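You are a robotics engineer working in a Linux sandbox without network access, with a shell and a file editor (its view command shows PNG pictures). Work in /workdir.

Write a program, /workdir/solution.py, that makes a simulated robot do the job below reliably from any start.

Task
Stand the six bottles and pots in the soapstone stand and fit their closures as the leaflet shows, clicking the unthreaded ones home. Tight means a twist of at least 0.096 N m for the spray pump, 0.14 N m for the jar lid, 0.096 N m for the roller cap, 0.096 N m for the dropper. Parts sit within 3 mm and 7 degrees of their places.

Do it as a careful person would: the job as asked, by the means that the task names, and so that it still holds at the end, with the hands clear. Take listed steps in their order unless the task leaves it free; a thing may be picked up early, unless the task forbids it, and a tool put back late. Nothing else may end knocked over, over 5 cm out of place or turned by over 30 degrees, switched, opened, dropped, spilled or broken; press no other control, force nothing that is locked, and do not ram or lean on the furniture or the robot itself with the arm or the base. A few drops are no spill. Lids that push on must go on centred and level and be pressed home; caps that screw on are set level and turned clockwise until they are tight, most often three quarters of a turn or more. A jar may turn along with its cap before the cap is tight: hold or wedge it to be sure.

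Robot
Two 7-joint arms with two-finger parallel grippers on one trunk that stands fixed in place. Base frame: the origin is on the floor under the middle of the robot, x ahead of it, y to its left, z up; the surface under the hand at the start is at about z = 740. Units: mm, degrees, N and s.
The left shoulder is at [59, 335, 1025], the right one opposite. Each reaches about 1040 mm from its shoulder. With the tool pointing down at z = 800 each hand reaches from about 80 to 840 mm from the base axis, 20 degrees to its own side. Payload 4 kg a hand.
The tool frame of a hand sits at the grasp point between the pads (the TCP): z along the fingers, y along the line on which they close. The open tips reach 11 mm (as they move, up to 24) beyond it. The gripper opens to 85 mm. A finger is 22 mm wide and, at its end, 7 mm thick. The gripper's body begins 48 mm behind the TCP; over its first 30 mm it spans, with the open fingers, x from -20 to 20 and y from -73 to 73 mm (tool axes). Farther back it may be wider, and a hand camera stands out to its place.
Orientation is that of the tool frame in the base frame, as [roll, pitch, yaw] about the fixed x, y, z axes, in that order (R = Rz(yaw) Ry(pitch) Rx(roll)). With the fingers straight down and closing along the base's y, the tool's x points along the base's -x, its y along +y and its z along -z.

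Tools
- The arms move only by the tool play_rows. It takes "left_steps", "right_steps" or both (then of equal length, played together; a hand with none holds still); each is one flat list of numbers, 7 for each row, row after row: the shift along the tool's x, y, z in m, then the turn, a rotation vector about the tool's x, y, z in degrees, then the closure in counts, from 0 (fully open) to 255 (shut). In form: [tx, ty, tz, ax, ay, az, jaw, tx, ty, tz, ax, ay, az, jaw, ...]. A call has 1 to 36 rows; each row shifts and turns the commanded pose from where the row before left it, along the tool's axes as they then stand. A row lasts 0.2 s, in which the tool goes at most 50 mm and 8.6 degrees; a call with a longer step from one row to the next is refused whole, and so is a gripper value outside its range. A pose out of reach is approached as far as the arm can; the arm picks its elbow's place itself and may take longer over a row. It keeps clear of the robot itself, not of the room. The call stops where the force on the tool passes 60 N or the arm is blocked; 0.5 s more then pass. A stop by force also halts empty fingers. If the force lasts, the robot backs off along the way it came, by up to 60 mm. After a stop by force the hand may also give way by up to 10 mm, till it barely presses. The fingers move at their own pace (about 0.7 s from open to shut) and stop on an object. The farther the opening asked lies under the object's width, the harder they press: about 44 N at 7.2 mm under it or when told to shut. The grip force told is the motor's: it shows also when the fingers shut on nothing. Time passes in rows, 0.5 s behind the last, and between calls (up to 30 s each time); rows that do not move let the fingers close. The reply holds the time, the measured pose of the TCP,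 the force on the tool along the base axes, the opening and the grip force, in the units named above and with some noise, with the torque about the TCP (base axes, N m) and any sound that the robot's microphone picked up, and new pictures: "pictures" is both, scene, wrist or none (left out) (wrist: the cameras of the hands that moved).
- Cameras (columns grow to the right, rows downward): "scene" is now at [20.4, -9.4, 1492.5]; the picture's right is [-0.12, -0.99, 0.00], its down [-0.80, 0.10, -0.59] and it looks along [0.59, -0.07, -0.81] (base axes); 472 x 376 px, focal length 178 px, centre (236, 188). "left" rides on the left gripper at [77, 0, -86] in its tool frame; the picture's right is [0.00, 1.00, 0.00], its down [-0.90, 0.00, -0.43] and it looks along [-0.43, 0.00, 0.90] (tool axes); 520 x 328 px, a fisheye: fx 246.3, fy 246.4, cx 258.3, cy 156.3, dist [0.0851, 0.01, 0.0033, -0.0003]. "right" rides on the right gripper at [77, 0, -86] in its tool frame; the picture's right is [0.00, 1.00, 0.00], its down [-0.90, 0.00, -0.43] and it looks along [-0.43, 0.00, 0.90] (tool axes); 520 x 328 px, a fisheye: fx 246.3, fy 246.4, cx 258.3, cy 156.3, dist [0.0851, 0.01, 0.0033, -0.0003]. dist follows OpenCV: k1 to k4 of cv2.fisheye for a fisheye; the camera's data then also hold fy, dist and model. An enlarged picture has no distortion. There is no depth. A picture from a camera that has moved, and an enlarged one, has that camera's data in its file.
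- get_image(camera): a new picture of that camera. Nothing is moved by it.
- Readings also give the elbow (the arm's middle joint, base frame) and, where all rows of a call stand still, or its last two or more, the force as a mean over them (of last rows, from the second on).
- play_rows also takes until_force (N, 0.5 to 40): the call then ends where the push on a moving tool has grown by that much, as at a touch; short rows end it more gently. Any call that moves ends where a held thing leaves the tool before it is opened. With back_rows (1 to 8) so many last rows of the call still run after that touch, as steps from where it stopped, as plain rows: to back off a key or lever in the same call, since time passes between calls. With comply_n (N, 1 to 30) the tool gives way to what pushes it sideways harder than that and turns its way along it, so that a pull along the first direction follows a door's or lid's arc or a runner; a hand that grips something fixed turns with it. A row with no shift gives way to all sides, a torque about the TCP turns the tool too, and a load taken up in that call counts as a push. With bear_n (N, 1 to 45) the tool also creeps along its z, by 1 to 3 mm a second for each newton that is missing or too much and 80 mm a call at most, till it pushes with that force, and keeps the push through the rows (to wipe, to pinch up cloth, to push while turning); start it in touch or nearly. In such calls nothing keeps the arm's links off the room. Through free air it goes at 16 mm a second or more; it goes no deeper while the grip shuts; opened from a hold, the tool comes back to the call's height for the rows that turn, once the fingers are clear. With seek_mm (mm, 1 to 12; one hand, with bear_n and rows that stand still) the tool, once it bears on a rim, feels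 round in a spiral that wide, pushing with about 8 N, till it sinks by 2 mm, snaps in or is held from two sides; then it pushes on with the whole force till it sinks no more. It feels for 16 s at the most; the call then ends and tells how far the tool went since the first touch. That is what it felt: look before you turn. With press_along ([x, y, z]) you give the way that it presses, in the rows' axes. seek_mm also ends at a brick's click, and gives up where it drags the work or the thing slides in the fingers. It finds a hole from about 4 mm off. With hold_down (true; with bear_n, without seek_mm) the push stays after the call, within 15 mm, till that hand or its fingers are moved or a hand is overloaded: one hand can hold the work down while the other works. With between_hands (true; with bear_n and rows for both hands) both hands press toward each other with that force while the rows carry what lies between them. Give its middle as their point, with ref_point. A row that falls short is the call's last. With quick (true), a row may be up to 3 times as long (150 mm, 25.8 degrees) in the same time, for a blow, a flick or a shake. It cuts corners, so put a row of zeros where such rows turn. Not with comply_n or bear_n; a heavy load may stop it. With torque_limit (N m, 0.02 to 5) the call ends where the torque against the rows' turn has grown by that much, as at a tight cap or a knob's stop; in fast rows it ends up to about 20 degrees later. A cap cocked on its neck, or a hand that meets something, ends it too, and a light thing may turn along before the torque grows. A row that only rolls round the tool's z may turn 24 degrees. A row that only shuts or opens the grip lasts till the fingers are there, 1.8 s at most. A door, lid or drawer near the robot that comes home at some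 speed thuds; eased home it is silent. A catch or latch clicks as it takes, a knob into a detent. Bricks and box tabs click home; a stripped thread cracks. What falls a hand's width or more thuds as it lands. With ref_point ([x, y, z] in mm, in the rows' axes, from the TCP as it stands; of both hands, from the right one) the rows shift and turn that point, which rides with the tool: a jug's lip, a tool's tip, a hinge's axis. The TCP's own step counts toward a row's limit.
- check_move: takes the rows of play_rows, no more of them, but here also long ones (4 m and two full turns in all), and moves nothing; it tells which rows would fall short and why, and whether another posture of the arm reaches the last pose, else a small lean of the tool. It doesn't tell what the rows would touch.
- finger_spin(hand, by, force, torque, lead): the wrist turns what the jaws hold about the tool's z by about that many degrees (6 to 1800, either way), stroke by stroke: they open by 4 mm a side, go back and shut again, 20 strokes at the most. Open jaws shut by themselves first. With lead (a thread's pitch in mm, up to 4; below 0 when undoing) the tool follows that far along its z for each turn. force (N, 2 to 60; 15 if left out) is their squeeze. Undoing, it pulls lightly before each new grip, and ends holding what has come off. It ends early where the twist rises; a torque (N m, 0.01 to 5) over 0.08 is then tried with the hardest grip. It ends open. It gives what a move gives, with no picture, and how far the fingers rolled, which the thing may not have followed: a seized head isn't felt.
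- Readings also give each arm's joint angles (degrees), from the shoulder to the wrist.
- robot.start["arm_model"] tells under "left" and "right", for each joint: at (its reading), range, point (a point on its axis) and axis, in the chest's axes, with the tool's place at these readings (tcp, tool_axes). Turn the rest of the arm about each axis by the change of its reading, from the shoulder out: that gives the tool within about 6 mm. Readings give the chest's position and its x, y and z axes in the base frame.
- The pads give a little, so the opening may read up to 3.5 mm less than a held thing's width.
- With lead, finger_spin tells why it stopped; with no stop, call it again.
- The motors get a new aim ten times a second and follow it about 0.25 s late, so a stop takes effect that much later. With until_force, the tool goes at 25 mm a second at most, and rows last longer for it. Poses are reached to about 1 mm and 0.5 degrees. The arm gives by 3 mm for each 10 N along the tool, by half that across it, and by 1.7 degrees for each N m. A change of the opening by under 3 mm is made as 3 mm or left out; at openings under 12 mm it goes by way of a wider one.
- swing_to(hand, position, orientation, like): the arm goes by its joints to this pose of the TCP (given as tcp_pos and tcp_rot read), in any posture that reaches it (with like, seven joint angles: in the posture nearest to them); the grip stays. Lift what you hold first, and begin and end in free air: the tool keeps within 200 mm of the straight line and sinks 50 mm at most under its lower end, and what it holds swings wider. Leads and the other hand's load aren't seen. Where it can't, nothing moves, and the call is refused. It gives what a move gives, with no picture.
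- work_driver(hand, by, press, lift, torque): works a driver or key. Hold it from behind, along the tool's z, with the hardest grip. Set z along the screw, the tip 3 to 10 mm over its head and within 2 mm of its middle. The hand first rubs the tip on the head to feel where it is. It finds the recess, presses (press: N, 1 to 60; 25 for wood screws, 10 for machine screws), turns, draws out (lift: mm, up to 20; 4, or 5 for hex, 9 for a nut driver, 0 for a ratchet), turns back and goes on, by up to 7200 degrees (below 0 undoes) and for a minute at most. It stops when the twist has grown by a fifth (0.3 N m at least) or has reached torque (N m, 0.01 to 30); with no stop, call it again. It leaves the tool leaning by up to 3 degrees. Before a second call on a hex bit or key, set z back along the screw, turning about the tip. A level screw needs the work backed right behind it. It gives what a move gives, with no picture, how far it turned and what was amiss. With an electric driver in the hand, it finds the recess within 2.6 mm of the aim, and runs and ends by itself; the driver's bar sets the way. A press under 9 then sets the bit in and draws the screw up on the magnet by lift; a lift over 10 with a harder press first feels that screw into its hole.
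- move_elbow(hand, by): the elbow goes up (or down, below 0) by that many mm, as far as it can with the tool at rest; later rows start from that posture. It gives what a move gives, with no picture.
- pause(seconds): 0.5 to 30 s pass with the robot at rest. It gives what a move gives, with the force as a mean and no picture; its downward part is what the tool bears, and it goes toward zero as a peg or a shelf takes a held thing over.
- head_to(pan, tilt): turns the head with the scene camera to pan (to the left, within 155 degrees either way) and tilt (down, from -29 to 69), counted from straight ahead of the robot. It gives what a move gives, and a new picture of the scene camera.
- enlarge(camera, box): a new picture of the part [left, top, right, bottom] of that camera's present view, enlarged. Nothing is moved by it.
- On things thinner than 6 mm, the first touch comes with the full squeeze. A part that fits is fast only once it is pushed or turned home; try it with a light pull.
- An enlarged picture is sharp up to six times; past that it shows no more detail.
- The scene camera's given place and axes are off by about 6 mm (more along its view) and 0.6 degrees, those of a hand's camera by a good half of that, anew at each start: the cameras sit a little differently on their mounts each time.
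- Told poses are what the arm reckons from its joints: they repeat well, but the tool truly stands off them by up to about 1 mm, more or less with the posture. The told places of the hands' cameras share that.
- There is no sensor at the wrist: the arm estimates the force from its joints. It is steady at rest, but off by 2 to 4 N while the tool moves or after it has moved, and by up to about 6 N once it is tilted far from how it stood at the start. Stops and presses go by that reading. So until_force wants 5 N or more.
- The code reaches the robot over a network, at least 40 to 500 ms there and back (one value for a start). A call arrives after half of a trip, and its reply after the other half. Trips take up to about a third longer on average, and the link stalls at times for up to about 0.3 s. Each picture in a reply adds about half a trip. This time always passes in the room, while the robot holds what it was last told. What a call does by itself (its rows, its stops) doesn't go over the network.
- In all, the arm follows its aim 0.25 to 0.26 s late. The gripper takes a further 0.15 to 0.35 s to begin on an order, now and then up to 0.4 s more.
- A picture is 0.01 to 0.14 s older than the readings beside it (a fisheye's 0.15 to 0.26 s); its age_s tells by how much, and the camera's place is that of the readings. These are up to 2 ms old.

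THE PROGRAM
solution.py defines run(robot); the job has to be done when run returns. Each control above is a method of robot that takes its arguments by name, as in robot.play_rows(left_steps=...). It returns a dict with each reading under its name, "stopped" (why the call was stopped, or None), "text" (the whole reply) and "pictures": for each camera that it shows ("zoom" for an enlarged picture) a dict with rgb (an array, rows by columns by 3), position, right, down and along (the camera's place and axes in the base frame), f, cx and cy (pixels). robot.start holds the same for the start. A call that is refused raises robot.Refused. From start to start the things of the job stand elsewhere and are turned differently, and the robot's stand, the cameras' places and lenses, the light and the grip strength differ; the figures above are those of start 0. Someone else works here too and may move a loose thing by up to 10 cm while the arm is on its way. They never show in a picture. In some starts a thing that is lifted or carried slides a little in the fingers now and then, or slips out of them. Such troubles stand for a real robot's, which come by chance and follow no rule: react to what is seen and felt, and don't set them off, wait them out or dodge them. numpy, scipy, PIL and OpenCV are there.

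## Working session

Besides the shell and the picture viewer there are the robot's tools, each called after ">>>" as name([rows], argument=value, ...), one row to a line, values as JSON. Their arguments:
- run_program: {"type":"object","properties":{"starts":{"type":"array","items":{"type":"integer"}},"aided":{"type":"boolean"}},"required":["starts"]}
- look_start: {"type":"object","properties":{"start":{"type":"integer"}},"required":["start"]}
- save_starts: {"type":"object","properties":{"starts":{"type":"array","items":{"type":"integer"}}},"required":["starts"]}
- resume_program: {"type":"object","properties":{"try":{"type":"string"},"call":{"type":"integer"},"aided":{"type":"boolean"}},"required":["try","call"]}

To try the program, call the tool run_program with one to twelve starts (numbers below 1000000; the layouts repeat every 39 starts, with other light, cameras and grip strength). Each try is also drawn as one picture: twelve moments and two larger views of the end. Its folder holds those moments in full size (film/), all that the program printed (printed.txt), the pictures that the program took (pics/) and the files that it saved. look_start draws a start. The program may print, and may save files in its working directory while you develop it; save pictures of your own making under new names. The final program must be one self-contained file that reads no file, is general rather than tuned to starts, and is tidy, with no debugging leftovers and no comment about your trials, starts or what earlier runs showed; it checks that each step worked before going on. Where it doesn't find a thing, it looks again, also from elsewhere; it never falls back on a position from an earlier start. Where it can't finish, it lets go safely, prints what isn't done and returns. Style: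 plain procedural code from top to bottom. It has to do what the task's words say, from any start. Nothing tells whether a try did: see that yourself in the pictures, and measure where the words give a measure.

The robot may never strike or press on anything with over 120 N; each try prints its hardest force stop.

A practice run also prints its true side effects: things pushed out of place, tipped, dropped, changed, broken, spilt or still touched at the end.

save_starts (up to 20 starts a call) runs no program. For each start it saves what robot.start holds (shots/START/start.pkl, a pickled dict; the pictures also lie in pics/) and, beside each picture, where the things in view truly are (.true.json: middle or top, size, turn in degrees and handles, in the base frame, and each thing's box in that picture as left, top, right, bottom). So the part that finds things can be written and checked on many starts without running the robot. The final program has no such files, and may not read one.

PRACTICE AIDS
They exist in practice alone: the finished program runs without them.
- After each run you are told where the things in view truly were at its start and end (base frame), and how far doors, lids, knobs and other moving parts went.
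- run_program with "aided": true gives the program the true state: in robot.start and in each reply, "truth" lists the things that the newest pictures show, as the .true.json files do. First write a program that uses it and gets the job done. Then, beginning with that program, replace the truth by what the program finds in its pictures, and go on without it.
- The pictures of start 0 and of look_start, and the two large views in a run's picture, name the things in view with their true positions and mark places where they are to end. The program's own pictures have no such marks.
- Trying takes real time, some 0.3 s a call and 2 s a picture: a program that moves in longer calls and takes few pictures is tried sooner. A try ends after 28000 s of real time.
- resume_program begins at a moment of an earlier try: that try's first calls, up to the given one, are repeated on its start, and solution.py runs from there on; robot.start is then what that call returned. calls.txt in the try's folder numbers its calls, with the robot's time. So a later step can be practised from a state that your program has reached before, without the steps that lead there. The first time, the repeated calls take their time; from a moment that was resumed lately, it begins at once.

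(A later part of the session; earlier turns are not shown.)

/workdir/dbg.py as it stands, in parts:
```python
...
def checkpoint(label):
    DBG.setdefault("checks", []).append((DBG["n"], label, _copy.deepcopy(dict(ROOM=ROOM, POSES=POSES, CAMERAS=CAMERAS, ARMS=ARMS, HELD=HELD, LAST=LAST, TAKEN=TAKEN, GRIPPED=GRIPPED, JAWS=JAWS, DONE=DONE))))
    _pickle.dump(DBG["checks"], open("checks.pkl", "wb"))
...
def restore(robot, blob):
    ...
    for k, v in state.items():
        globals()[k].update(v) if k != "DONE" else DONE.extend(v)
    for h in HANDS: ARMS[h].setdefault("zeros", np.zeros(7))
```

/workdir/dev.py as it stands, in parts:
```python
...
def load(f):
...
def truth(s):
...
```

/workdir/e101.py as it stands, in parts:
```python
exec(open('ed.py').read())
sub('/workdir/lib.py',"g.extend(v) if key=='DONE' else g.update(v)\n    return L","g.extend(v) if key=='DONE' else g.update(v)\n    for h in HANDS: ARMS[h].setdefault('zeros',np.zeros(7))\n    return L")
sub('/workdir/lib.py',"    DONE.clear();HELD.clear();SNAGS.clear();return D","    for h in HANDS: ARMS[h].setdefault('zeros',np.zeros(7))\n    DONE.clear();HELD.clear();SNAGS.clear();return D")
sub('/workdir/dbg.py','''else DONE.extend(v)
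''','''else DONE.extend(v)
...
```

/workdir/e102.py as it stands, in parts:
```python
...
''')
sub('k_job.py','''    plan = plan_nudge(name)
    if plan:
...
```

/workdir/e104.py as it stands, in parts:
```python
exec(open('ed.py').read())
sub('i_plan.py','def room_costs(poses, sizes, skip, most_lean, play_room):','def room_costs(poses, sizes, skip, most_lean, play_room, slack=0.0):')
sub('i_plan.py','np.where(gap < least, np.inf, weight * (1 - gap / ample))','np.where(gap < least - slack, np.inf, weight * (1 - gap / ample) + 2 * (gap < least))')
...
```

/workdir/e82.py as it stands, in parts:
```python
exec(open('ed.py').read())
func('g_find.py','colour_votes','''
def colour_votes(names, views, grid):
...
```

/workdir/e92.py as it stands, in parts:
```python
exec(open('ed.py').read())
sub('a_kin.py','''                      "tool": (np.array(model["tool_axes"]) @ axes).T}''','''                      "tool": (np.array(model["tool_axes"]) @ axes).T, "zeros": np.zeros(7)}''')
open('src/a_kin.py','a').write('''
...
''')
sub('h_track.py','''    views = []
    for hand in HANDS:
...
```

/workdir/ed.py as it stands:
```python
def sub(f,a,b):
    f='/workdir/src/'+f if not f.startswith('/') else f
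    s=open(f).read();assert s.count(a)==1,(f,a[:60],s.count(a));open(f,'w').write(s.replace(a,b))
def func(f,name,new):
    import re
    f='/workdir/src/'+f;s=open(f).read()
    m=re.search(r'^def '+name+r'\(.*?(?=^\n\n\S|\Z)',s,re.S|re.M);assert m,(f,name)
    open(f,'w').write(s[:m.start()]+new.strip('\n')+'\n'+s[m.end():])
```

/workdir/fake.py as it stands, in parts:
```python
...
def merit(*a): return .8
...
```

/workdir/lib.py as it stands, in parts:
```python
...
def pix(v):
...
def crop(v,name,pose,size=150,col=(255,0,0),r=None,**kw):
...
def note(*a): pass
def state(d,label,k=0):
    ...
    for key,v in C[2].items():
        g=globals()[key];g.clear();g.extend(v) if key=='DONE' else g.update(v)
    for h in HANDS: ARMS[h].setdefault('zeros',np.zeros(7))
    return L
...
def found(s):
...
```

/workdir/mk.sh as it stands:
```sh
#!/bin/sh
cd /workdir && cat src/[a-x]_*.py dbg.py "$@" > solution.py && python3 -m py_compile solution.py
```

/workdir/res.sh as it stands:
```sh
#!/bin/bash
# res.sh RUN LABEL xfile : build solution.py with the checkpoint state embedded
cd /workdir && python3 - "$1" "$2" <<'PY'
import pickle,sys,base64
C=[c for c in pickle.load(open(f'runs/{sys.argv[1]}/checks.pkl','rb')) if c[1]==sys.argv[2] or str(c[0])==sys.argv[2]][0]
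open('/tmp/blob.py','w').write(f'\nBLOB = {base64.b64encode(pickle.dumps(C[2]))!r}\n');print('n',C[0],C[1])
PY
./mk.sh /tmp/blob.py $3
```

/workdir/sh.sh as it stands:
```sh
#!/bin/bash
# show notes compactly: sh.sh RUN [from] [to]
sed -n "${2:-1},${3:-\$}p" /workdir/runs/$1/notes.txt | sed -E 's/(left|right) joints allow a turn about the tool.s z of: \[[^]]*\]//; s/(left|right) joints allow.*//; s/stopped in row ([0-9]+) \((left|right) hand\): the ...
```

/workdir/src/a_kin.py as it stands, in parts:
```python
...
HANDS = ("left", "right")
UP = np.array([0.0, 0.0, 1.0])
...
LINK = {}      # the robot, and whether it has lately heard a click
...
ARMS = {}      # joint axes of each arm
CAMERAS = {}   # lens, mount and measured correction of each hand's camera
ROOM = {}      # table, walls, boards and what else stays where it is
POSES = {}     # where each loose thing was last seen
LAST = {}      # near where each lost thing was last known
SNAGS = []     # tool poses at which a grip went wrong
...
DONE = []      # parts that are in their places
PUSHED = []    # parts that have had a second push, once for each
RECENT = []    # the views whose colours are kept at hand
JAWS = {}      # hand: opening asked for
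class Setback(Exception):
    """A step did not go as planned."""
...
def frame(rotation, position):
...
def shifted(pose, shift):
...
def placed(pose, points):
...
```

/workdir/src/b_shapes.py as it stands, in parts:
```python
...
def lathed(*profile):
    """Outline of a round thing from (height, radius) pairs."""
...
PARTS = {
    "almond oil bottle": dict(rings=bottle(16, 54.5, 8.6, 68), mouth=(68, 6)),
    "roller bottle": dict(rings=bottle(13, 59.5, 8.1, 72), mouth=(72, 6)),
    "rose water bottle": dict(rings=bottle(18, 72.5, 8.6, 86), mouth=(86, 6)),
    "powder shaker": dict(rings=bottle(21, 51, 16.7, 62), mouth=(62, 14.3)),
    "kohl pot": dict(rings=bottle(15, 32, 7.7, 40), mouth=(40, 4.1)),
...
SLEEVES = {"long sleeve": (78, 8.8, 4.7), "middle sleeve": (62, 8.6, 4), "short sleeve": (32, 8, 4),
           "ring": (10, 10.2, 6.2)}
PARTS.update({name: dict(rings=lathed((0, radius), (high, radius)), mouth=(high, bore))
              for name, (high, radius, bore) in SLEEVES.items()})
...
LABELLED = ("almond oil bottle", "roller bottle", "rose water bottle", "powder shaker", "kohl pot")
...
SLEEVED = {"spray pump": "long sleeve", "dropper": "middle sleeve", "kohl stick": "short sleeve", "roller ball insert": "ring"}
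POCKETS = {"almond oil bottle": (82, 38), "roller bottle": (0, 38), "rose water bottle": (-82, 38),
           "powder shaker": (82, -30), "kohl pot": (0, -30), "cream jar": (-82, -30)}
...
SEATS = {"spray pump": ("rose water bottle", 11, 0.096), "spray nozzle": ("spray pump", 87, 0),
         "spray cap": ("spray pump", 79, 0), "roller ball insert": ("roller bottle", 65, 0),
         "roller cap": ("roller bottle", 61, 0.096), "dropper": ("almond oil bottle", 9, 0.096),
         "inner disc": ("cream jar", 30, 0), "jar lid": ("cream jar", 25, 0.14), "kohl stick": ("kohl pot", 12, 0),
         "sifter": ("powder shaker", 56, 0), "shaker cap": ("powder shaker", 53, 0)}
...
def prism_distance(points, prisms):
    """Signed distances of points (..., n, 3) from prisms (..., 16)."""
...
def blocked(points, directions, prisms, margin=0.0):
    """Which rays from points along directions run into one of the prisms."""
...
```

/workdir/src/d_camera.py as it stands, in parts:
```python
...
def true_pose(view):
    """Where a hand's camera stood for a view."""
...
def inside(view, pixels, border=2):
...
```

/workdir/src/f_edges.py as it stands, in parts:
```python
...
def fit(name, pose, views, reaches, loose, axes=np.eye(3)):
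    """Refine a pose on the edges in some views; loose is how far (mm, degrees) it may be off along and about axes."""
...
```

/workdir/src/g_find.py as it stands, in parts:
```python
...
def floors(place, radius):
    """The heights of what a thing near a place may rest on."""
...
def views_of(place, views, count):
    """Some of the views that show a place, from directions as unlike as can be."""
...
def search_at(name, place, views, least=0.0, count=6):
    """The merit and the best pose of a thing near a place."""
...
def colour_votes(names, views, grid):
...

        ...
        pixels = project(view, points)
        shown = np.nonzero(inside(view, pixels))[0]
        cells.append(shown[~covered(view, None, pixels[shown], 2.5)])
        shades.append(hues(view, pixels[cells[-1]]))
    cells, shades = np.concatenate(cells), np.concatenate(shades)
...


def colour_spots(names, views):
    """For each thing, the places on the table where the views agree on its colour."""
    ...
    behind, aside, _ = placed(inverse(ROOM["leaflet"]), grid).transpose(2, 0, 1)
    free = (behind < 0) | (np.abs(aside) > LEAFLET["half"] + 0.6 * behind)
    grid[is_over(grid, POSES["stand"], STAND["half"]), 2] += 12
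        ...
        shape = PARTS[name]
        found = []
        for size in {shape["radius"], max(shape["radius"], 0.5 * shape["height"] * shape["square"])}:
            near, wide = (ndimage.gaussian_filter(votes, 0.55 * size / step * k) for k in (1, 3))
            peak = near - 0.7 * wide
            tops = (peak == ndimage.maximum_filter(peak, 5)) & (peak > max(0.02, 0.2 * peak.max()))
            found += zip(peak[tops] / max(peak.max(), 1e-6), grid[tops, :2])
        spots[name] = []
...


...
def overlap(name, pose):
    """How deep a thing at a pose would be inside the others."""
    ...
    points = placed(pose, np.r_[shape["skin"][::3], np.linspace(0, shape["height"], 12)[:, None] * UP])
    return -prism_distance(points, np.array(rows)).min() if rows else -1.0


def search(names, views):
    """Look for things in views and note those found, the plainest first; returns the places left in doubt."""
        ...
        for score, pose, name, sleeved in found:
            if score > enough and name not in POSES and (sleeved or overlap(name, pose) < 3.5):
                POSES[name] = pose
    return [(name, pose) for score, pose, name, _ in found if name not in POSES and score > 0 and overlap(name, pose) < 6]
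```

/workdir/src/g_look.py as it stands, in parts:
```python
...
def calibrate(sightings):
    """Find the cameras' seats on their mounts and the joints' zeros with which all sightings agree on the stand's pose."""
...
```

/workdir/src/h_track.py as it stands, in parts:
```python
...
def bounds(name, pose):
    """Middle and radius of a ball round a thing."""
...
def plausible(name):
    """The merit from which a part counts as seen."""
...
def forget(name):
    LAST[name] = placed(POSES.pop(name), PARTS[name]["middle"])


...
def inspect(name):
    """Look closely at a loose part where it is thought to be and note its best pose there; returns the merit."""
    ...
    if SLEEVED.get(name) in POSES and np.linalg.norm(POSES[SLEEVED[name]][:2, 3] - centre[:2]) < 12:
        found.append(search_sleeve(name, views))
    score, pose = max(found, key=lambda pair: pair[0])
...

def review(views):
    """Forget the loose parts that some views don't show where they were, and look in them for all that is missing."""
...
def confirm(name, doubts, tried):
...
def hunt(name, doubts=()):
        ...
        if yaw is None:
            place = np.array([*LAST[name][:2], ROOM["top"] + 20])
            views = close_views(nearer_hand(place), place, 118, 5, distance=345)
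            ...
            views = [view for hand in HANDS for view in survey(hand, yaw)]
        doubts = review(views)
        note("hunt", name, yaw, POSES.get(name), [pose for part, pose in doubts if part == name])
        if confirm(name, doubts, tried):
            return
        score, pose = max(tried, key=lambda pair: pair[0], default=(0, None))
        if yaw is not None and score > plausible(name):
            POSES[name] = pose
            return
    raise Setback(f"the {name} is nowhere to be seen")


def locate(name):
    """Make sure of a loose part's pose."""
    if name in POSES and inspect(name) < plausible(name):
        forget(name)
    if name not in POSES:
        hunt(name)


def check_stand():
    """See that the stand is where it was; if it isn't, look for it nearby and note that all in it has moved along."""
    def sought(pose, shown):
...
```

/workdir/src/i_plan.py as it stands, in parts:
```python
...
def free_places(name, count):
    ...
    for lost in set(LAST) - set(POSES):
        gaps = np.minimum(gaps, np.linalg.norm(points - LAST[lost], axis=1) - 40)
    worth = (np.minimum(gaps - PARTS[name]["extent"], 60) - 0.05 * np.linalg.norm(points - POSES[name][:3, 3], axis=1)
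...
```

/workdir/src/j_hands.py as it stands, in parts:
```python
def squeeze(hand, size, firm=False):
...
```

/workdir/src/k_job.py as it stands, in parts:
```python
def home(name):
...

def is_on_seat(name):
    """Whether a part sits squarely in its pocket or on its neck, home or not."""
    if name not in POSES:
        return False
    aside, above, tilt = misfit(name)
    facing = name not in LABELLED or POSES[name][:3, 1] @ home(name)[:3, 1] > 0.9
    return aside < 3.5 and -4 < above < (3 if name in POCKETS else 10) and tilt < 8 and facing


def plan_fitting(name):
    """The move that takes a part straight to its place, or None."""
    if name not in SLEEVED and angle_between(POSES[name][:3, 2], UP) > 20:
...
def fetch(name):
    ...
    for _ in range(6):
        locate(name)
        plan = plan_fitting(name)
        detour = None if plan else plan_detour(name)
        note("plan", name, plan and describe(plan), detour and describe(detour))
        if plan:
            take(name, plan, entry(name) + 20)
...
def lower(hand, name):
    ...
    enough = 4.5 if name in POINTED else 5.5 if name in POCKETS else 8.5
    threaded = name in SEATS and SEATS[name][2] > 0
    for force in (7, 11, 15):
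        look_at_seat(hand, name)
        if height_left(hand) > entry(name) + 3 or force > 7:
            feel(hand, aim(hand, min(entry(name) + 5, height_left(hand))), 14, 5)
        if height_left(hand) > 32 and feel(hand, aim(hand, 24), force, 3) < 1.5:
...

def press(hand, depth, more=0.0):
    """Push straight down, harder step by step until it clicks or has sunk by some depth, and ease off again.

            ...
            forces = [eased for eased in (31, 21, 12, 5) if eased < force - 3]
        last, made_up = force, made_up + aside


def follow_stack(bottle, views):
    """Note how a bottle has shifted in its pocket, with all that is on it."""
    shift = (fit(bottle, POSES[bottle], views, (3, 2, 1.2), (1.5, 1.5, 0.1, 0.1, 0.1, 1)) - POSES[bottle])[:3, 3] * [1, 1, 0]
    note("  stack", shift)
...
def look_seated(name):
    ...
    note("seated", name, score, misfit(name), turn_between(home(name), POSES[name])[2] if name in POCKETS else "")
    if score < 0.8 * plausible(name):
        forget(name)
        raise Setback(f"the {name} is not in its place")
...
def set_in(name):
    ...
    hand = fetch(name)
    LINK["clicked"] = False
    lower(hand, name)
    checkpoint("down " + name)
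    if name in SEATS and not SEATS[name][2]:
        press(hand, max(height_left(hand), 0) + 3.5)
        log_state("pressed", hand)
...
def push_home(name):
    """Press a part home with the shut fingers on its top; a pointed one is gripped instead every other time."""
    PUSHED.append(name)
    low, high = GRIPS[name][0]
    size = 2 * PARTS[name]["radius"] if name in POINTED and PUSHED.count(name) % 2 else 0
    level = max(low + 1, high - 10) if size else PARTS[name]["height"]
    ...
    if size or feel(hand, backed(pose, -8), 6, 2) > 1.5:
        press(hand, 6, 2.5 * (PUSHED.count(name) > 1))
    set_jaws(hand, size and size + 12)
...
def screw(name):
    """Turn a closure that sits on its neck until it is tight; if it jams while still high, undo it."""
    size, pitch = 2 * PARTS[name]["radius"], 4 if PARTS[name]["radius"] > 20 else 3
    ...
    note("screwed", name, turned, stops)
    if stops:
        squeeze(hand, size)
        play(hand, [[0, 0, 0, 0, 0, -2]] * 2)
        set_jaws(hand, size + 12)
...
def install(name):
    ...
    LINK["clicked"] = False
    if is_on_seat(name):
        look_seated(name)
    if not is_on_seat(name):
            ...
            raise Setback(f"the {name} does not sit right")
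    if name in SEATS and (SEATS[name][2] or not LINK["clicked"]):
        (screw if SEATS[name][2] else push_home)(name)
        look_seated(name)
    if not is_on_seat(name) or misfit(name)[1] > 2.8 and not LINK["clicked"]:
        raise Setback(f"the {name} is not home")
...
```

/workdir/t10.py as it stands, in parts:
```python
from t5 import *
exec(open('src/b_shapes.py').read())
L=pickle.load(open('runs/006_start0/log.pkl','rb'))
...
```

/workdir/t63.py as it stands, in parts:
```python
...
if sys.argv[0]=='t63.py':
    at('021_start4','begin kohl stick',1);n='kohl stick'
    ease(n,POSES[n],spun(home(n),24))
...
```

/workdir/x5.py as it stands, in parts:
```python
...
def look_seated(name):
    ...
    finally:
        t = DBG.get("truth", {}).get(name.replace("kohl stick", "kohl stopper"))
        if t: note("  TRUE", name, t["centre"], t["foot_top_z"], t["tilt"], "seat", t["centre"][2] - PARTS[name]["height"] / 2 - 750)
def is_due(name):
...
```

```bash
cd /workdir; cat > e105.py <<'E'
exec(open('ed.py').read())
sub('a_kin.py','PUSHED = []  ','FAST = []      # closures that have clicked home or got tight\nPUSHED = []  ')
func('k_job.py','is_on_seat','''
def is_on_seat(name):
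    """Whether a part sits squarely in its pocket or on its neck, home or not; one that is right down can't be beside it."""
    if name not in POSES:
        return False
    aside, above, tilt = misfit(name)
    if name in FAST:
        return aside < 8 and above < 12 and tilt < 20
    facing = name not in LABELLED or POSES[name][:3, 1] @ home(name)[:3, 1] > 0.9
    return aside < (6 if above < 2 else 3.5) and -4 < above < (3 if name in POCKETS else 10) and tilt < 8 and facing
''')
sub('k_job.py','''def press(hand, depth, more=0.0):
    """Push straight down,''','''def press(hand, name, depth, more=0.0):
    """Push a part straight down,''')
sub('k_job.py','''        last, made_up = force, made_up + aside
''','''        last, made_up = force, made_up + aside
    if LINK["clicked"]:
        FAST.append(name)
''')
sub('k_job.py','press(hand, max(height_left(hand), 0) + 3.5)','press(hand, name, max(height_left(hand), 0) + 3.5)')
sub('k_job.py','press(hand, 6, 2.5 *','press(hand, name, 6, 2.5 *')
sub('k_job.py','''    PUSHED.append(name)
''','''    PUSHED.append(name)
    LINK["clicked"] = False
''')
sub('k_job.py','''    if stops:
        squeeze(hand, size)''','''    if stops:
        FAST.append(name)
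        squeeze(hand, size)''')
sub('k_job.py','if score < 0.8 * plausible(name):\n        forget','if score < (0.2 if name in FAST else 0.8) * plausible(name):\n        forget')
sub('k_job.py','views, (3, 2, 1.2), (1.5, 1.5, 0.1, 0.1, 0.1, 1))','views, (4, 3, 2, 1.2), (2, 2, 0.1, 0.1, 0.1, 1))')
sub('k_job.py','''    LINK["clicked"] = False
    if is_on_seat(name):
''','''    if is_on_seat(name):
''')
sub('k_job.py','''    if name in SEATS and (SEATS[name][2] or not LINK["clicked"]):
        (screw if SEATS[name][2] else push_home)(name)
        look_seated(name)
    if not is_on_seat(name) or misfit(name)[1] > 2.8 and not LINK["clicked"]:''','''    threaded = name in SEATS and SEATS[name][2] > 0
    if threaded or name in SEATS and name not in FAST:
        (screw if threaded else push_home)(name)
        look_seated(name)
    if not is_on_seat(name) or misfit(name)[1] > 2.8 and (threaded or name not in FAST):''')
sub('k_job.py','''"""Turn a closure that sits on its neck until it is tight; if it jams while still high, undo it."""''','''"""Turn a closure that sits on its neck until it is tight."""''')
sub('h_track.py','''    LAST[name] = placed(POSES.pop(name), PARTS[name]["middle"])
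''','''    """Note that a part is not where it was thought to be."""
    LAST[name] = POSES.pop(name)
    FAST[:] = [part for part in FAST if part != name]
''')
sub('h_track.py','np.array([*LAST[name][:2], ROOM["top"] + 20])','np.array([*bounds(name, LAST[name])[0][:2], ROOM["top"] + 20])')
sub('i_plan.py','np.linalg.norm(points - LAST[lost], axis=1) - 40','np.linalg.norm(points - bounds(lost, LAST[lost])[0], axis=1) - 40')
sub('a_kin.py','# near where each lost thing was last known','# the pose in which each lost thing was last known')
sub('/workdir/dbg.py','JAWS=JAWS, DONE=DONE)','JAWS=JAWS, DONE=DONE, FAST=FAST)')
sub('/workdir/dbg.py','globals()[k].update(v) if k != "DONE" else DONE.extend(v)','globals()[k].update(v) if isinstance(v, dict) else globals()[k].extend(v)')
sub('/workdir/dbg.py','    for h in HANDS: ARMS[h].setdefault','    for k in [k for k in LAST if LAST[k].shape == (3,)]: LAST[k] = frame(np.eye(3), LAST[k])\n    for h in HANDS: ARMS[h].setdefault')
sub('/workdir/lib.py',"g.extend(v) if key=='DONE' else g.update(v)\n    for h","g.extend(v) if isinstance(v,list) else g.update(v)\n    for k in [k for k in LAST if LAST[k].shape==(3,)]: LAST[k]=frame(np.eye(3),LAST[k])\n    for h")
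E
python3 e105.py; grep -n "LAST" src/*.py | cut -c1-170; cat > t110.py <<'E'
exec(open('lib.py').read())
for s in range(39):
    T=truth(s)
    for p,sl in SLEEVED.items():
        q=T.get(p.replace('kohl stick','kohl stopper'))
        if q and q['tilt']<10: print(s,p,q['centre'],q['foot_top_z'],q['tilt'])
print(sorted(truth(14)))
E
python3 t110.py; W=170 ./sh.sh 027_start92 | grep -n "missing\|sleeve\|pump" | head -20
```

```text
src/a_kin.py:20:LAST = {}      # the pose in which each lost thing was last known
src/h_track.py:95:    LAST[name] = POSES.pop(name)
src/h_track.py:154:    for yaw in [None] * (name in LAST) + [35, -35, 0]:
src/h_track.py:156:            place = np.array([*bounds(name, LAST[name])[0][:2], ROOM["top"] + 20])
src/i_plan.py:174:    for lost in set(LAST) - set(POSES):
src/i_plan.py:175:        gaps = np.minimum(gaps, np.linalg.norm(points - bounds(lost, LAST[lost])[0], axis=1) - 40)
14 spray pump [717.0, 205.0, 800.0] [753.0, 847.0] 0
['almond oil bottle', 'cream jar', 'dropper', 'inner disc', 'jar lid', 'kohl pot', 'powder shaker', 'roller ball insert', 'roller bottle', 'roller cap', 'rose water bottle', 'sifter', 'soapstone stand', 'spray cap', 'spray nozzle', 'spray pump']
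1:150 209s v66 missing (spray pump)
2:163 260s v70 inspect spray pump -0.04 <[786.1 -25.9 752.1] t89.8> (-0.04 -0.04)
3:176 280s v74 inspect spray pump -0.12 <[785.3 -30.7 752.4] t89.9> (-0.17 -0.12)
4:277 422s v120 inspect spray pump 0.03 <[788.8 -192.1 753. ] t90.0> (0.03 -0.07)
5:289 441s v124 inspect spray pump -0.07 <[532.7 -206.4 755.8] t91.3> (-0.07 -0.10)
76:649 970s v234 hunt spray pump 35 (<[788.6 -298.5 753. ] t90.0> <[523.8 -61.4 746.5] t85.7>)
77:662 1016s v238 inspect spray pump 0.08 <[788.9 -297.5 753. ] t90.0> (0.08 -0.09)
78:676 1037s v242 inspect spray pump 0.01 <[539.2 -202.6 742.5] t82.9> (-0.18 0.01)
79:763 1127s v284 hunt spray pump -35 (<[532. -196.9 745.1] t84.4> <[788.6 -294.1 752.8] t90.0>)
80:863 1255s v332 hunt spray pump 0 (<[788.4 -237.1 753.3] t90.0> <[788.5 -241.5 753.3] t90.0> <[788.6 -233.6 752.9] t90.0> <[785.5 79.4 752.6] t89.9>)
81:875 1300s v336 inspect spray pump 0.09 <[788.9 -236.2 752.2] t89.9> (0.09 -0.09)
82:887 1317s v340 inspect spray pump 0.07 <[789. -234.3 752.3] t89.9> (0.07 -0.10)
83:887 1317s v340 SETBACK spray pump the spray pump is nowhere to be seen
84:887 1317s v340 PRINT Setback: the spray pump is nowhere to be seen.
86:992 1434s v389 hunt spray pump 35 (<[788.6 -296. 753. ] t90.0> <[524.4 -61.5 745.1] t84.7>)
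87:1004 1478s v393 inspect spray pump 0.08 <[788.7 -296.7 753.1] t90.0> (0.08 -0.08)
88:1016 1495s v397 inspect spray pump -0.05 <[542.5 -196.3 744.2] t84.7> (-0.14 -0.05)
89:1102 1587s v439 hunt spray pump -35 (<[788.6 -187.8 752.9] t90.0> <[788.6 -187.9 752.7] t90.0>)
90:1114 1634s v443 inspect spray pump 0.07 <[788.7 -198.9 753. ] t90.0> (0.06 0.07)
91:1125 1651s v447 inspect spray pump 0.08 <[789. -190.2 752.1] t89.8> (0.08 -0.06)
```

```bash
cd /workdir; cat > t111.py <<'E'
exec(open('lib.py').read());n='spray pump';d='027_start92'
L=state(d,'begin almond oil bottle')
for s in SLEEVES: print(s,POSES[s][:3,3].round(1))
V=[pix(v) for v in L['views'][:66] if v['hand']];V=[v for v in V if v['rgb'].shape[0]==V[-1]['rgb'].shape[0]]
for v in V: v['pose']=v['told']@CAMERAS[v['hand']]['fix']
V=V[-44:]
sp=colour_spots(list(SLEEVES),V);print({k:np.round(v[:6]).tolist() for k,v in sp.items()})
p=frame(np.eye(3),[717,205,753.3]);W=views_of(p[:3,3],V,5)
for s in SLEEVES: POSES.pop(s)
q=fit(n,p,W,(3,2,1.2),(2,2,2,2,2,2));print(merit(n,q,W),q[:3,3]);print(search_at('long sleeve',p[:3,3],V))
POSES['long sleeve']=shifted(q,-3.3*UP);print(merit(n,q,W))
POSES[n]=q;print(merit('long sleeve',POSES['long sleeve'],W))
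Image.fromarray(np.hstack([crop(v,n,q,300) for v in W])).save('/tmp/a.png')
E
python3 t111.py
```

```text
long sleeve [717.2 205.1 750.2]
middle sleeve [ 713.6 -481.4  749.5]
short sleeve [ 713.4 -396.4  749.1]
ring [517.  193.3 749.8]
{'long sleeve': [], 'middle sleeve': [], 'short sleeve': [], 'ring': []}
0.5047758244773733 [717.05 203.75 754.34]
(np.float64(0.14633676742026958), array([[  1.  ,  -0.  ,  -0.  , 717.29],
       [  0.  ,   1.  ,   0.  , 204.67],
       [  0.  ,  -0.  ,   1.  , 750.11],
       [  0.  ,   0.  ,   0.  ,   1.  ]]))
0.7410177228021844
0.29749835450312695
```

View /tmp/a.png

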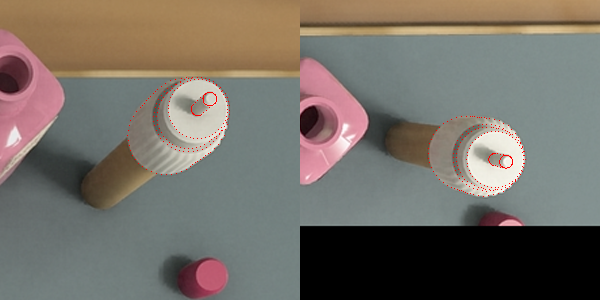

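```bash
cd /workdir; cat > e106.py <<'E'
exec(open('ed.py').read())
func('g_find.py','search_sleeve','''
def search_sleeve(name, place, views):
    """The merit and the best pose of a thing that stands in its sleeve at about a place."""
    views = views_of(place, views, 5)
    pose = frame(np.eye(3), [*place[:2], floors(place, 0)[0] + SLEEVE_FLOOR])
    pose = fit(name, pose, views, (6, 4, 3, 2, 1.2), (4, 4, 1.5, 1, 1, 1))
    return merit(name, pose, views), pose
''')
sub('b_shapes.py','''PARTS.update({name: dict(rings=lathed((0, radius)''','''SLEEVE_FLOOR = 3.5    # how high the tip of a part is when it stands in its sleeve
PARTS.update({name: dict(rings=lathed((0, radius)''')
sub('h_track.py','found.append(search_sleeve(name, views))','found.append(search_sleeve(name, centre, views))')
sub('g_find.py','''        found = []
        for name, places in colour_spots([name for name in names if name not in POSES], views).items():
            least = 0.45
            if SLEEVED.get(name) in POSES:
                found.append((*search_sleeve(name, views), name, True))
''','''        found, spots = [], colour_spots([name for name in names if name not in POSES], views)
        for name, places in spots.items():
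            least, sleeve = 0.45, SLEEVED.get(name)
            for place in [POSES[sleeve][:3, 3]] if sleeve in POSES else spots.get(sleeve, [])[:tries] * (tries > 3):
                found.append((*search_sleeve(name, place, views), name, True))
''')
sub('g_find.py','''            if score > enough and name not in POSES and (sleeved or overlap(name, pose) < 3.5):
                POSES[name] = pose
''','''            if name not in POSES and (score > max(enough, 0.35) if sleeved else score > enough and overlap(name, pose) < 3.5):
                POSES[name] = pose
                if sleeved:
                    POSES.setdefault(SLEEVED[name], shifted(pose, -SLEEVE_FLOOR * UP))
''')
sub('g_find.py','''        shown = np.nonzero(inside(view, pixels))[0]
''','''        shown = np.nonzero(inside(view, pixels))[0]
        shown = shown[~blocked(points[shown], view["pose"][:3, 3] - points[shown], ROOM["fixtures"]["leaflet"][None])]
''')
sub('g_find.py','LEAFLET["half"] + 0.6 * behind)','LEAFLET["half"] + 4)')
func('h_track.py','locate','''
def locate(name):
    """Make sure of a loose part's pose."""
    if name in LAST:
        POSES.setdefault(name, LAST[name])
    if name in POSES and inspect(name) < plausible(name):
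        forget(name)
    if name not in POSES:
        hunt(name)
''')
sub('h_track.py','''        doubts = review(views)
        note("hunt", name, yaw, POSES.get(name), [pose for part, pose in doubts if part == name])
        if confirm(name, doubts, tried):
            return
        score, pose = max(tried, key=lambda pair: pair[0], default=(0, None))
        if yaw is not None and score > plausible(name):
''','''        doubts = review(views)
        sighted = POSES.get(name)
        note("hunt", name, yaw, POSES.get(name), [pose for part, pose in doubts if part == name])
        if confirm(name, doubts, tried):
            return
        score, pose = max(tried, key=lambda pair: pair[0], default=(0, None))
        agreed = sighted is not None and pose is not None and np.linalg.norm(bounds(name, sighted)[0] - bounds(name, pose)[0]) < 5
        if yaw is not None and score > (0.3 if agreed else 1) * plausible(name):
''')
sub('k_job.py','''        locate(name)
        plan = plan_fitting(name)
        detour''','''        locate(name)
        if is_on_seat(name):
            raise Setback(f"the {name} turns out to be in its place")
        plan = plan_fitting(name)
        detour''')
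E
python3 e106.py; cat > t112.py <<'E'
exec(open('lib.py').read())
for d in sys.argv[1:]:
    L=state(d,'begin almond oil bottle');old=dict(POSES)
    A=[v for v in L['views'][:66] if v['hand']];V=[]
    for h in HANDS: V+=[pix(v) for v in [v for v in A if v['hand']==h][7:]]
    for v in V: v['pose']=v['told']@CAMERAS[v['hand']]['fix']
    for k in PARTS: POSES.pop(k,None)
    t=time.time();D=search(list(PARTS),V)
    print(d,len(V),round(time.time()-t),'missing',[k for k in PARTS if k not in POSES],[(k,POSES[k][:3,3].round(),POSES[k][2,2].round(1)) for k in POSES if k in PARTS and (k not in old or np.linalg.norm(bounds(k,POSES[k])[0]-bounds(k,old[k])[0])>3)],flush=True)
E
python3 t112.py 027_start92 027_start79 027_start84 > /tmp/o0.txt 2>&1 & python3 t112.py 027_start116 027_start96 027_start102; wait; cat /tmp/o0.txt
```

```text
027_start116 48 37 missing [] [('roller cap', array([ 845., -134.,  750.]), np.float64(-0.0))]
027_start96 48 82 missing ['almond oil bottle', 'kohl stick', 'shaker cap', 'ring'] [('kohl pot', array([1024.,  276.,  751.]), np.float64(0.5)), ('dropper', array([ 748., -596.,  763.]), np.float64(-0.0))]
027_start102 48 31 missing [] []
027_start92 48 41 missing [] [('spray pump', array([717., 204., 753.]), np.float64(1.0))]
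027_start79 48 31 missing [] [('rose water bottle', array([778., 142., 759.]), np.float64(0.0))]
027_start84 48 27 missing [] [('roller cap', array([842.,  12., 752.]), np.float64(0.0))]
```

```bash
cd /workdir; for s in 116 96 84 79; do W=170 ./sh.sh 027_start$s 1 7 | grep -v "label\|plan\|last look" | head -5; done; cat > e107.py <<'E'
exec(open('ed.py').read())
sub('g_find.py','''    return -prism_distance(points, np.array(rows)).min() if rows else -1.0
''','''    return -prism_distance(points, np.array([*rows, ROOM["fixtures"]["leaflet"]])).min()
''')
E
python3 e107.py;python3 t112.py 027_start84 027_start116 > /tmp/o0.txt 2>&1 & python3 t112.py  027_start96 ; wait; cat /tmp/o0.txt; python3 -c "
exec(open('lib.py').read())
for s in (116,84,96): print(s,{k:v['centre'] for k,v in truth(s%39).items() if k in('roller cap','almond oil bottle','kohl pot','shaker cap','dropper')})"
```

```text
158 219s v66 missing (roller cap)
170 267s v70 inspect roller cap -0.13 <[578.8 -55.1 749.3] t62.8> (-0.40 -0.13)
182 281s v74 inspect roller cap 0.23 <[539.6 167.2 761.8] t90.0> (0.23 0.17)
194 300s v78 inspect almond oil bottle 0.58 <[698.8 -392.8 749.6] t0.1> (0.58 0.58)
154 210s v64 missing (almond oil bottle kohl stick shaker cap ring)
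166 256s v68 inspect almond oil bottle 0.18 <[683.2 -448.8 749.4] t0.2> (0.05 0.18)
178 271s v72 inspect kohl stick 0.28 <[806.3 -329. 750.3] t95.4> (0.28 0.28)
190 285s v76 inspect shaker cap 0.30 <[490.1 -371.4 740.2] t0.0> (0.30 0.30)
289 369s v124 review drops dropper
158 231s v66 missing (roller cap)
171 284s v70 inspect roller cap 0.36 <[557.1 226.4 762.4] t90.0> (0.36 0.36)
185 306s v74 inspect almond oil bottle 0.63 <[737.7 -495.7 749.2] t0.1> (0.63 0.63)
149 214s v66 missing ()
162 261s v70 inspect almond oil bottle 0.69 <[694.5 -529.8 749.6] t0.2> (0.69 0.69)
169 276s v71 arrive [0.63 0.29 0.08] [0.19 0.4 0.06]
027_start96 48 80 missing ['almond oil bottle', 'kohl stick', 'shaker cap', 'ring'] [('kohl pot', array([1024.,  276.,  751.]), np.float64(0.5)), ('dropper', array([ 748., -596.,  763.]), np.float64(-0.0))]
027_start84 48 33 missing ['roller cap'] []
027_start116 48 37 missing ['roller cap'] []
116 {'almond oil bottle': [699.0, -393.0, 784.0], 'kohl pot': [795.0, -344.0, 770.0], 'roller cap': [545.0, 153.0, 762.0], 'dropper': [726.0, -474.0, 763.0]}
84 {'almond oil bottle': [738.0, -497.0, 784.0], 'kohl pot': [644.0, -316.0, 770.0], 'roller cap': [559.0, 211.0, 762.0], 'dropper': [683.0, -504.0, 761.0]}
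96 {'almond oil bottle': [685.0, -450.0, 784.0], 'kohl pot': [691.0, -359.0, 770.0], 'roller cap': [580.0, 127.0, 762.0], 'dropper': [761.0, -554.0, 763.0]}
```

```bash
cd /workdir; cat > t112.py <<'E'
exec(open('lib.py').read())
for d in sys.argv[1:]:
    L=state(d,'begin almond oil bottle');old=dict(POSES)
    out,st,C,A=pickle.load(open(f'/tmp/cal_{d}.pkl','rb'))
    calibrate([(dict(hand=h,joints=o['joints'],told=o['told']),o['seen']) for h in HANDS for o in out[h]])
    A=[v for v in L['views'][:66] if v['hand']];V=[]
    for h in HANDS: V+=[pix(v) for v in [v for v in A if v['hand']==h][7:31]]
    for v in V: v['pose']=true_pose(v)
    for k in PARTS: POSES.pop(k,None)
    t=time.time();D=search(list(PARTS),V);T=truth(int(d.split('start')[1])%39)
    print(d,len(V),round(time.time()-t),'missing',[k for k in PARTS if k not in POSES],[(k,POSES[k][:3,3].round(),POSES[k][2,2].round(1),round(merit(k,POSES[k],views_of(POSES[k][:3,3],V,5)),2)) for k in POSES if k in PARTS and k in T and np.linalg.norm(bounds(k,POSES[k])[0]-T[k]['centre'])>4],flush=True)
E
python3 t112.py 027_start96 027_start85 027_start87 027_start89 027_start91 026_start42 026_start43 026_start49 026_start59 026_start61 > /tmp/o0.txt 2>&1 & python3 t112.py 027_start94 027_start95 026_start63 026_start65 026_start68 026_start70 026_start74 026_start76 026_start77 ; wait; cat /tmp/o0.txt
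```

```text
027_start94 48 40 missing [] [('sifter', array([ 425., -449.,  761.]), np.float64(-0.9), np.float64(0.61))]
027_start95 48 33 missing [] []
026_start63 48 53 missing [] []
026_start65 48 41 missing [] []
026_start68 48 30 missing ['shaker cap'] []
026_start70 48 34 missing [] []
026_start74 48 26 missing [] []
026_start76 48 33 missing [] []
026_start77 48 38 missing [] []
027_start96 46 33 missing ['ring'] []
027_start85 48 29 missing [] []
027_start87 48 33 missing [] []
027_start89 48 29 missing [] []
027_start91 48 31 missing [] []
026_start42 48 24 missing [] [('sifter', array([ 443., -516.,  761.]), np.float64(-0.7), np.float64(0.5))]
026_start43 48 62 missing ['shaker cap'] []
026_start49 48 37 missing [] []
026_start59 48 38 missing [] []
026_start61 48 44 missing ['dropper'] []
```

```bash
cd /workdir; cat x6.py; cat > x11.py <<'E'
_due11 = is_due
def is_due(name):
    return name in ("rose water bottle",) and _due11(name)
E
cat par.sh; ./par.sh fake.py 0 14 21 27 30 33 2>&1 | cut -c1-260; ./res.sh 027_start79 "begin rose water bottle" "x5.py x11.py"
```

```text
def run(robot):
    begin(robot)
    check_stand()
    true = POSES["stand"].copy()
    for shift, spin in (([63, -52, 0], 7), ([-31, 88, 0], -14)):
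        move = frame(np.eye(3), true[:3, 3] + shift) @ frame(turn(UP * spin), [0, 0, 0]) @ frame(np.eye(3), -true[:3, 3])
        POSES.update({name: move @ POSES[name] for name in ["stand", *DONE]})
        t = _time.process_time()
        check_stand()
        note("err", POSES["stand"][:3, 3] - true[:3, 3], turn_between(true, POSES["stand"]), _time.process_time() - t)
    dump()
#!/bin/bash
# par.sh script args... : split args over two processes
export OMP_NUM_THREADS=1 OPENBLAS_NUM_THREADS=1; s=$1; shift; a=("$@"); h=$(( (${#a[@]}+1)/2 ))
python3 $s "${a[@]:0:$h}" > /tmp/o1 2>&1 & python3 $s "${a[@]:$h}" > /tmp/o2 2>&1; wait; cat /tmp/o1 /tmp/o2
== 0 160s swings 110
   roller bottle: r c6 w26 pl13 0>0 z29 ; r c6 w26 pl13 50>40 z25 ; r c1 w26 pl13 0>0 z18
   rose water bo: l c4 w36 pl13 15>15 z36 ; r c11 w17 pl13 60>30 z71 ; r c2 w36 pl13 10>10 z25
== 14 40s swings 96
   spray pump: 
== 21 57s swings 85
   spray pump:  ; nudge l [-26.  36.   0.] lean 18 size 0 ; l c11 w26 pl13 61>30 z69
   roller cap: 
== 27 77s swings 108
   kohl pot: r c3 w30 pl13 15>15 z13 ; r c4 w30 pl13 60>30 z11 ; r c3 w30 pl13 0>0 z16
   dropper:  ; nudge r [-36.  26.   0.] lean 18 size 0 ; r c6 w25 pl13 0>0 z51 ; l c13 w25 pl13 30>60 z60
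== 30 44s swings 94
== 33 72s swings 110
   rose water bo: l c4 w36 pl13 15>15 z68 ; l c6 w36 pl13 40>50 z16 ; l c1 w36 pl13 0>0 z30
   kohl pot: r c2 w30 pl13 15>15 z17 ; r c5 w30 pl13 50>40 z9 ; r c3 w30 pl13 0>0 z16
   spray nozzle: l c8 w15 pl13 48>22 z3 ; l c9 w15 pl13 15>55 z9 ; l c6 w15 pl13 10>10 z6
   dropper: 
n 241 begin rose water bottle
```

>>> resume_program(try="027_start79", call=241)

```text
start 79: the program ran to its end; ended at 950 s after 338 calls; force stops 0; side effects: none; picture: runs/028_start79/film.png
truly, at the start (base frame, mm): soapstone stand middle [589.0, -124.0, 751.0], turned -91.0 degrees; rose water bottle middle [819.0, 129.0, 760.0], turned 72.0 degrees; roller bottle middle [441.0, 295.0, 776.0], turned 134.0 degrees; almond oil bottle middle [695.0, -530.0, 784.0], turned 150.0 degrees; cream jar middle [578.0, 296.0, 767.0], turned 115.0 degrees; kohl pot middle [784.0, -377.0, 763.0], turned -31.0 degrees; powder shaker middle [487.0, -586.0, 769.0], turned 146.0 degrees; inner disc middle [655.0, 169.0, 757.0], turned -167.0 degrees; spray pump middle [700.0, 277.0, 762.0], turned -103.0 degrees; spray nozzle middle [555.0, 157.0, 757.0], turned -104.0 degrees; spray cap middle [716.0, -80.0, 753.0], turned 8.0 degrees; jar lid middle [709.0, 71.0, 762.0], turned 122.0 degrees; roller ball insert middle [508.0, 300.0, 758.0], turned 15.0 degrees; roller cap middle [366.0, 213.0, 752.0], turned 176.0 degrees; dropper middle [592.0, -537.0, 763.0], turned -37.0 degrees; sifter middle [453.0, -483.0, 752.0], turned 83.0 degrees
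truly, at the end (base frame, mm): soapstone stand middle [589.0, -124.0, 751.0], turned -91.0 degrees; rose water bottle middle [629.0, -43.0, 793.0], turned -91.0 degrees; roller bottle middle [626.0, -125.0, 786.0], turned -91.0 degrees; almond oil bottle middle [625.0, -208.0, 784.0], turned -91.0 degrees; cream jar middle [578.0, 296.0, 767.0], turned 115.0 degrees; kohl pot middle [784.0, -377.0, 763.0], turned -31.0 degrees; powder shaker middle [487.0, -586.0, 769.0], turned 146.0 degrees; inner disc middle [655.0, 169.0, 757.0], turned -167.0 degrees; spray pump middle [700.0, 277.0, 762.0], turned -103.0 degrees; spray nozzle middle [555.0, 157.0, 757.0], turned -104.0 degrees; spray cap middle [716.0, -80.0, 753.0], turned 8.0 degrees; jar lid middle [709.0, 71.0, 762.0], turned 122.0 degrees; roller ball insert middle [508.0, 300.0, 758.0], turned 15.0 degrees; roller cap middle [366.0, 213.0, 752.0], turned 176.0 degrees; dropper middle [592.0, -537.0, 763.0], turned -37.0 degrees; sifter middle [453.0, -483.0, 752.0], turned 83.0 degrees
not done: ['powder shaker', 'kohl pot', 'cream jar', 'spray pump', 'spray nozzle', 'spray cap', 'roller ball insert', 'roller cap', 'dropper', 'inner disc', 'jar lid', 'kohl stick', 'sifter', 'shaker cap'] 82 321
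```

```bash
cd /workdir; W=170 ./sh.sh 028_start79 | head -50; ./res.sh 027_start116 "begin rose water bottle" "x5.py x11.py"
```

```text
13 421s v4 inspect rose water bottle -0.19 <[473.9 -761.3 789.3] t121.0> (-0.39 -0.19)
29 445s v9 hunt rose water bottle None (<[501.9 -692.1 756.2] t88.0>)
41 475s v13 inspect rose water bottle -0.13 <[511.5 -671.3 805.7] t135.6> (-0.22 -0.13)
138 578s v59 hunt rose water bottle 35 <[778.5 141.8 759.1] t87.7> ()
151 603s v63 inspect rose water bottle 0.52 <[778.4 141.8 759.5] t87.9> (0.52 0.52)
151 603s v63 plan rose water bottle None
151 603s v63 plan rose water bottle nudge l [0. 60. 0.] lean 17 size 36
159 654s v64 last look rose water bottle 0.45 [-0.12 0.49 -0.01] [-0.02 0.13 -0.09]
160 657s v64 arrive [0.48 -0.28 0.39] [0.13 0.1 -0.02]
161 658s v64 grip rose water bottle 36.00 36.00 42.60 (-1.00 -0.60 0.50)
216 722s v88 board (0.93 4.77) (0.92 4.77) [0.04 -0.08 0.09] [0. -0.01 -0.01]
228 740s v92 inspect rose water bottle 0.63 <[779. 200.9 759.4] t90.1> (0.63 0.63)
228 740s v92 plan rose water bottle l c2.6 w36 pl13 pick15 put15 tipz36
234 755s v93 last look rose water bottle 0.52 [0.11 0.05 -0.04] [-0.03 -0.04 0. ]
235 759s v93 arrive [-0.34 -0.25 0.11] [0.09 -0.02 -0.14]
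236 760s v93 grip rose water bottle 36.00 36.00 20.80 (1.70 -1.00 3.00)
239 763s v94 hold rose water bottle 0.41 0.41 [-0.45 -0.13 -0.07] [0.04 -0.08 -0.15] 36.00
247 787s v95 hold rose water bottle 0.43 0.43 [-0.87 -0.21 -0.38] [0.07 -0.46 -0.25] 36.00
249 792s v95 put down 13.18 [-0.5 -0.59 1.16]
264 808s v99 inspect rose water bottle 0.59 <[419. 109.4 759.2] t90.1> (0.59 0.59)
264 808s v99 plan rose water bottle r c6.6 w36 pl13 pick40 put50 tipz32
271 830s v100 last look rose water bottle 0.41 [-0.33 0.17 -0. ] [0.07 -0.01 0. ]
272 834s v100 arrive [-1. -0.58 0.55] [0.3 0.23 0.44]
273 835s v100 grip rose water bottle 36.00 36.40 25.40 (0.40 -0.90 0.20)
276 838s v101 hold rose water bottle 0.19 0.19 [0.29 -0.07 0.41] [-0.07 -0.12 0.08] 36.40
283 852s v102 hold rose water bottle 0.17 0.27 [-0.31 0.09 2.56] [0.07 -1.55 -0.07] 36.00
285 857s v102 put down 11.76 [0.47 -0.37 -0.25]
299 879s v106 inspect rose water bottle 0.64 <[400.5 77. 739.6] t0.1> (0.64 0.64)
299 879s v106 label rose water bottle [0. 0.48 0. 0. ]
299 879s v106 plan rose water bottle l c1.6 w36 pl13 pick0 put0 tipz30 None
305 893s v107 last look rose water bottle 0.58 [0.48 0.61 0.03] [0.03 0.02 0.01]
306 897s v107 arrive [-0.41 -0.92 -0.02] [-0.19 0.01 0.04]
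307 898s v107 grip rose water bottle 36.00 36.00 20.80 (-0.60 -0.70 0.00)
310 901s v108 hold rose water bottle 0.36 0.36 [-0.21 -0.27 -0.2 ] [-0.25 0.22 0.03] 36.00
316 911s v109 hold rose water bottle 0.36 0.36 [0.1 -0.05 0.21] [-0.13 0.55 0.01] 36.00
316 911s v109 seat rose water bottle (0.68 0.21) [0.34 -0.01 0.07] [-0. 0. 0.04]
319 918s v109 down [0.44 0.04 -0.95] [-1. 0.6 1.1] 36.00 False
330 930s v112 seated rose water bottle 0.73 (0.76 0.24 0.39) 0.76
337 945s v114 label rose water bottle [0.52 0. nan 0. ]
338 950s v114 PRINT Not done: powder shaker, kohl pot, cream jar, spray pump, spray nozzle, spray cap, roller ball insert, roller cap, dropper, inner disc, jar lid, kohl 
n 275 begin rose water bottle
```

>>> resume_program(try="027_start116", call=275)

```text
start 116: the program ran to its end; ended at 790 s after 206 calls; force stops 0; side effects: none; picture: runs/029_start116/film.png
truly, at the start (base frame, mm): soapstone stand middle [633.0, -62.0, 751.0], turned -90.0 degrees; rose water bottle middle [877.0, 160.0, 761.0], turned 73.0 degrees; roller bottle middle [488.0, 333.0, 776.0], turned 72.0 degrees; almond oil bottle middle [699.0, -393.0, 784.0], turned 124.0 degrees; cream jar middle [691.0, 364.0, 767.0], turned 17.0 degrees; kohl pot middle [795.0, -344.0, 770.0], turned 96.0 degrees; powder shaker middle [585.0, -473.0, 781.0], turned 84.0 degrees; inner disc middle [606.0, 217.0, 757.0], turned -25.0 degrees; spray pump middle [724.0, 216.0, 762.0], turned -41.0 degrees; spray nozzle middle [799.0, 282.0, 757.0], turned -173.0 degrees; spray cap middle [765.0, -140.0, 753.0], turned -112.0 degrees; jar lid middle [743.0, -41.0, 752.0], turned -83.0 degrees; roller ball insert middle [531.0, 236.0, 758.0], turned 32.0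 degrees; roller cap middle [545.0, 153.0, 762.0], turned 112.0 degrees; dropper middle [726.0, -474.0, 763.0], turned -15.0 degrees; sifter middle [469.0, -370.0, 747.0], turned 22.0 degrees
truly, at the end (base frame, mm): soapstone stand middle [633.0, -62.0, 751.0], turned -90.0 degrees; rose water bottle middle [671.0, 21.0, 793.0], turned -91.0 degrees; roller bottle middle [670.0, -61.0, 786.0], turned -90.0 degrees; almond oil bottle middle [670.0, -144.0, 784.0], turned -90.0 degrees; cream jar middle [691.0, 364.0, 767.0], turned 17.0 degrees; kohl pot middle [795.0, -344.0, 770.0], turned 96.0 degrees; powder shaker middle [585.0, -473.0, 781.0], turned 84.0 degrees; inner disc middle [606.0, 217.0, 757.0], turned -25.0 degrees; spray pump middle [724.0, 216.0, 762.0], turned -41.0 degrees; spray nozzle middle [799.0, 282.0, 757.0], turned -173.0 degrees; spray cap middle [765.0, -140.0, 753.0], turned -112.0 degrees; jar lid middle [743.0, -41.0, 752.0], turned -83.0 degrees; roller ball insert middle [531.0, 236.0, 758.0], turned 32.0 degrees; roller cap middle [545.0, 153.0, 762.0], turned -105.0 degrees; dropper middle [726.0, -474.0, 763.0], turned -15.0 degrees; sifter middle [469.0, -370.0, 747.0], turned 22.0 degrees
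not done: ['powder shaker', 'kohl pot', 'cream jar', 'spray pump', 'spray nozzle', 'spray cap', 'roller ball insert', 'roller cap', 'dropper', 'inner disc', 'jar lid', 'kohl stick', 'sifter', 'shaker cap'] 53 289
```

```bash
cd /workdir; cp -r src old/src_030; ./mk.sh x5.py
```

```text
(no output)
```

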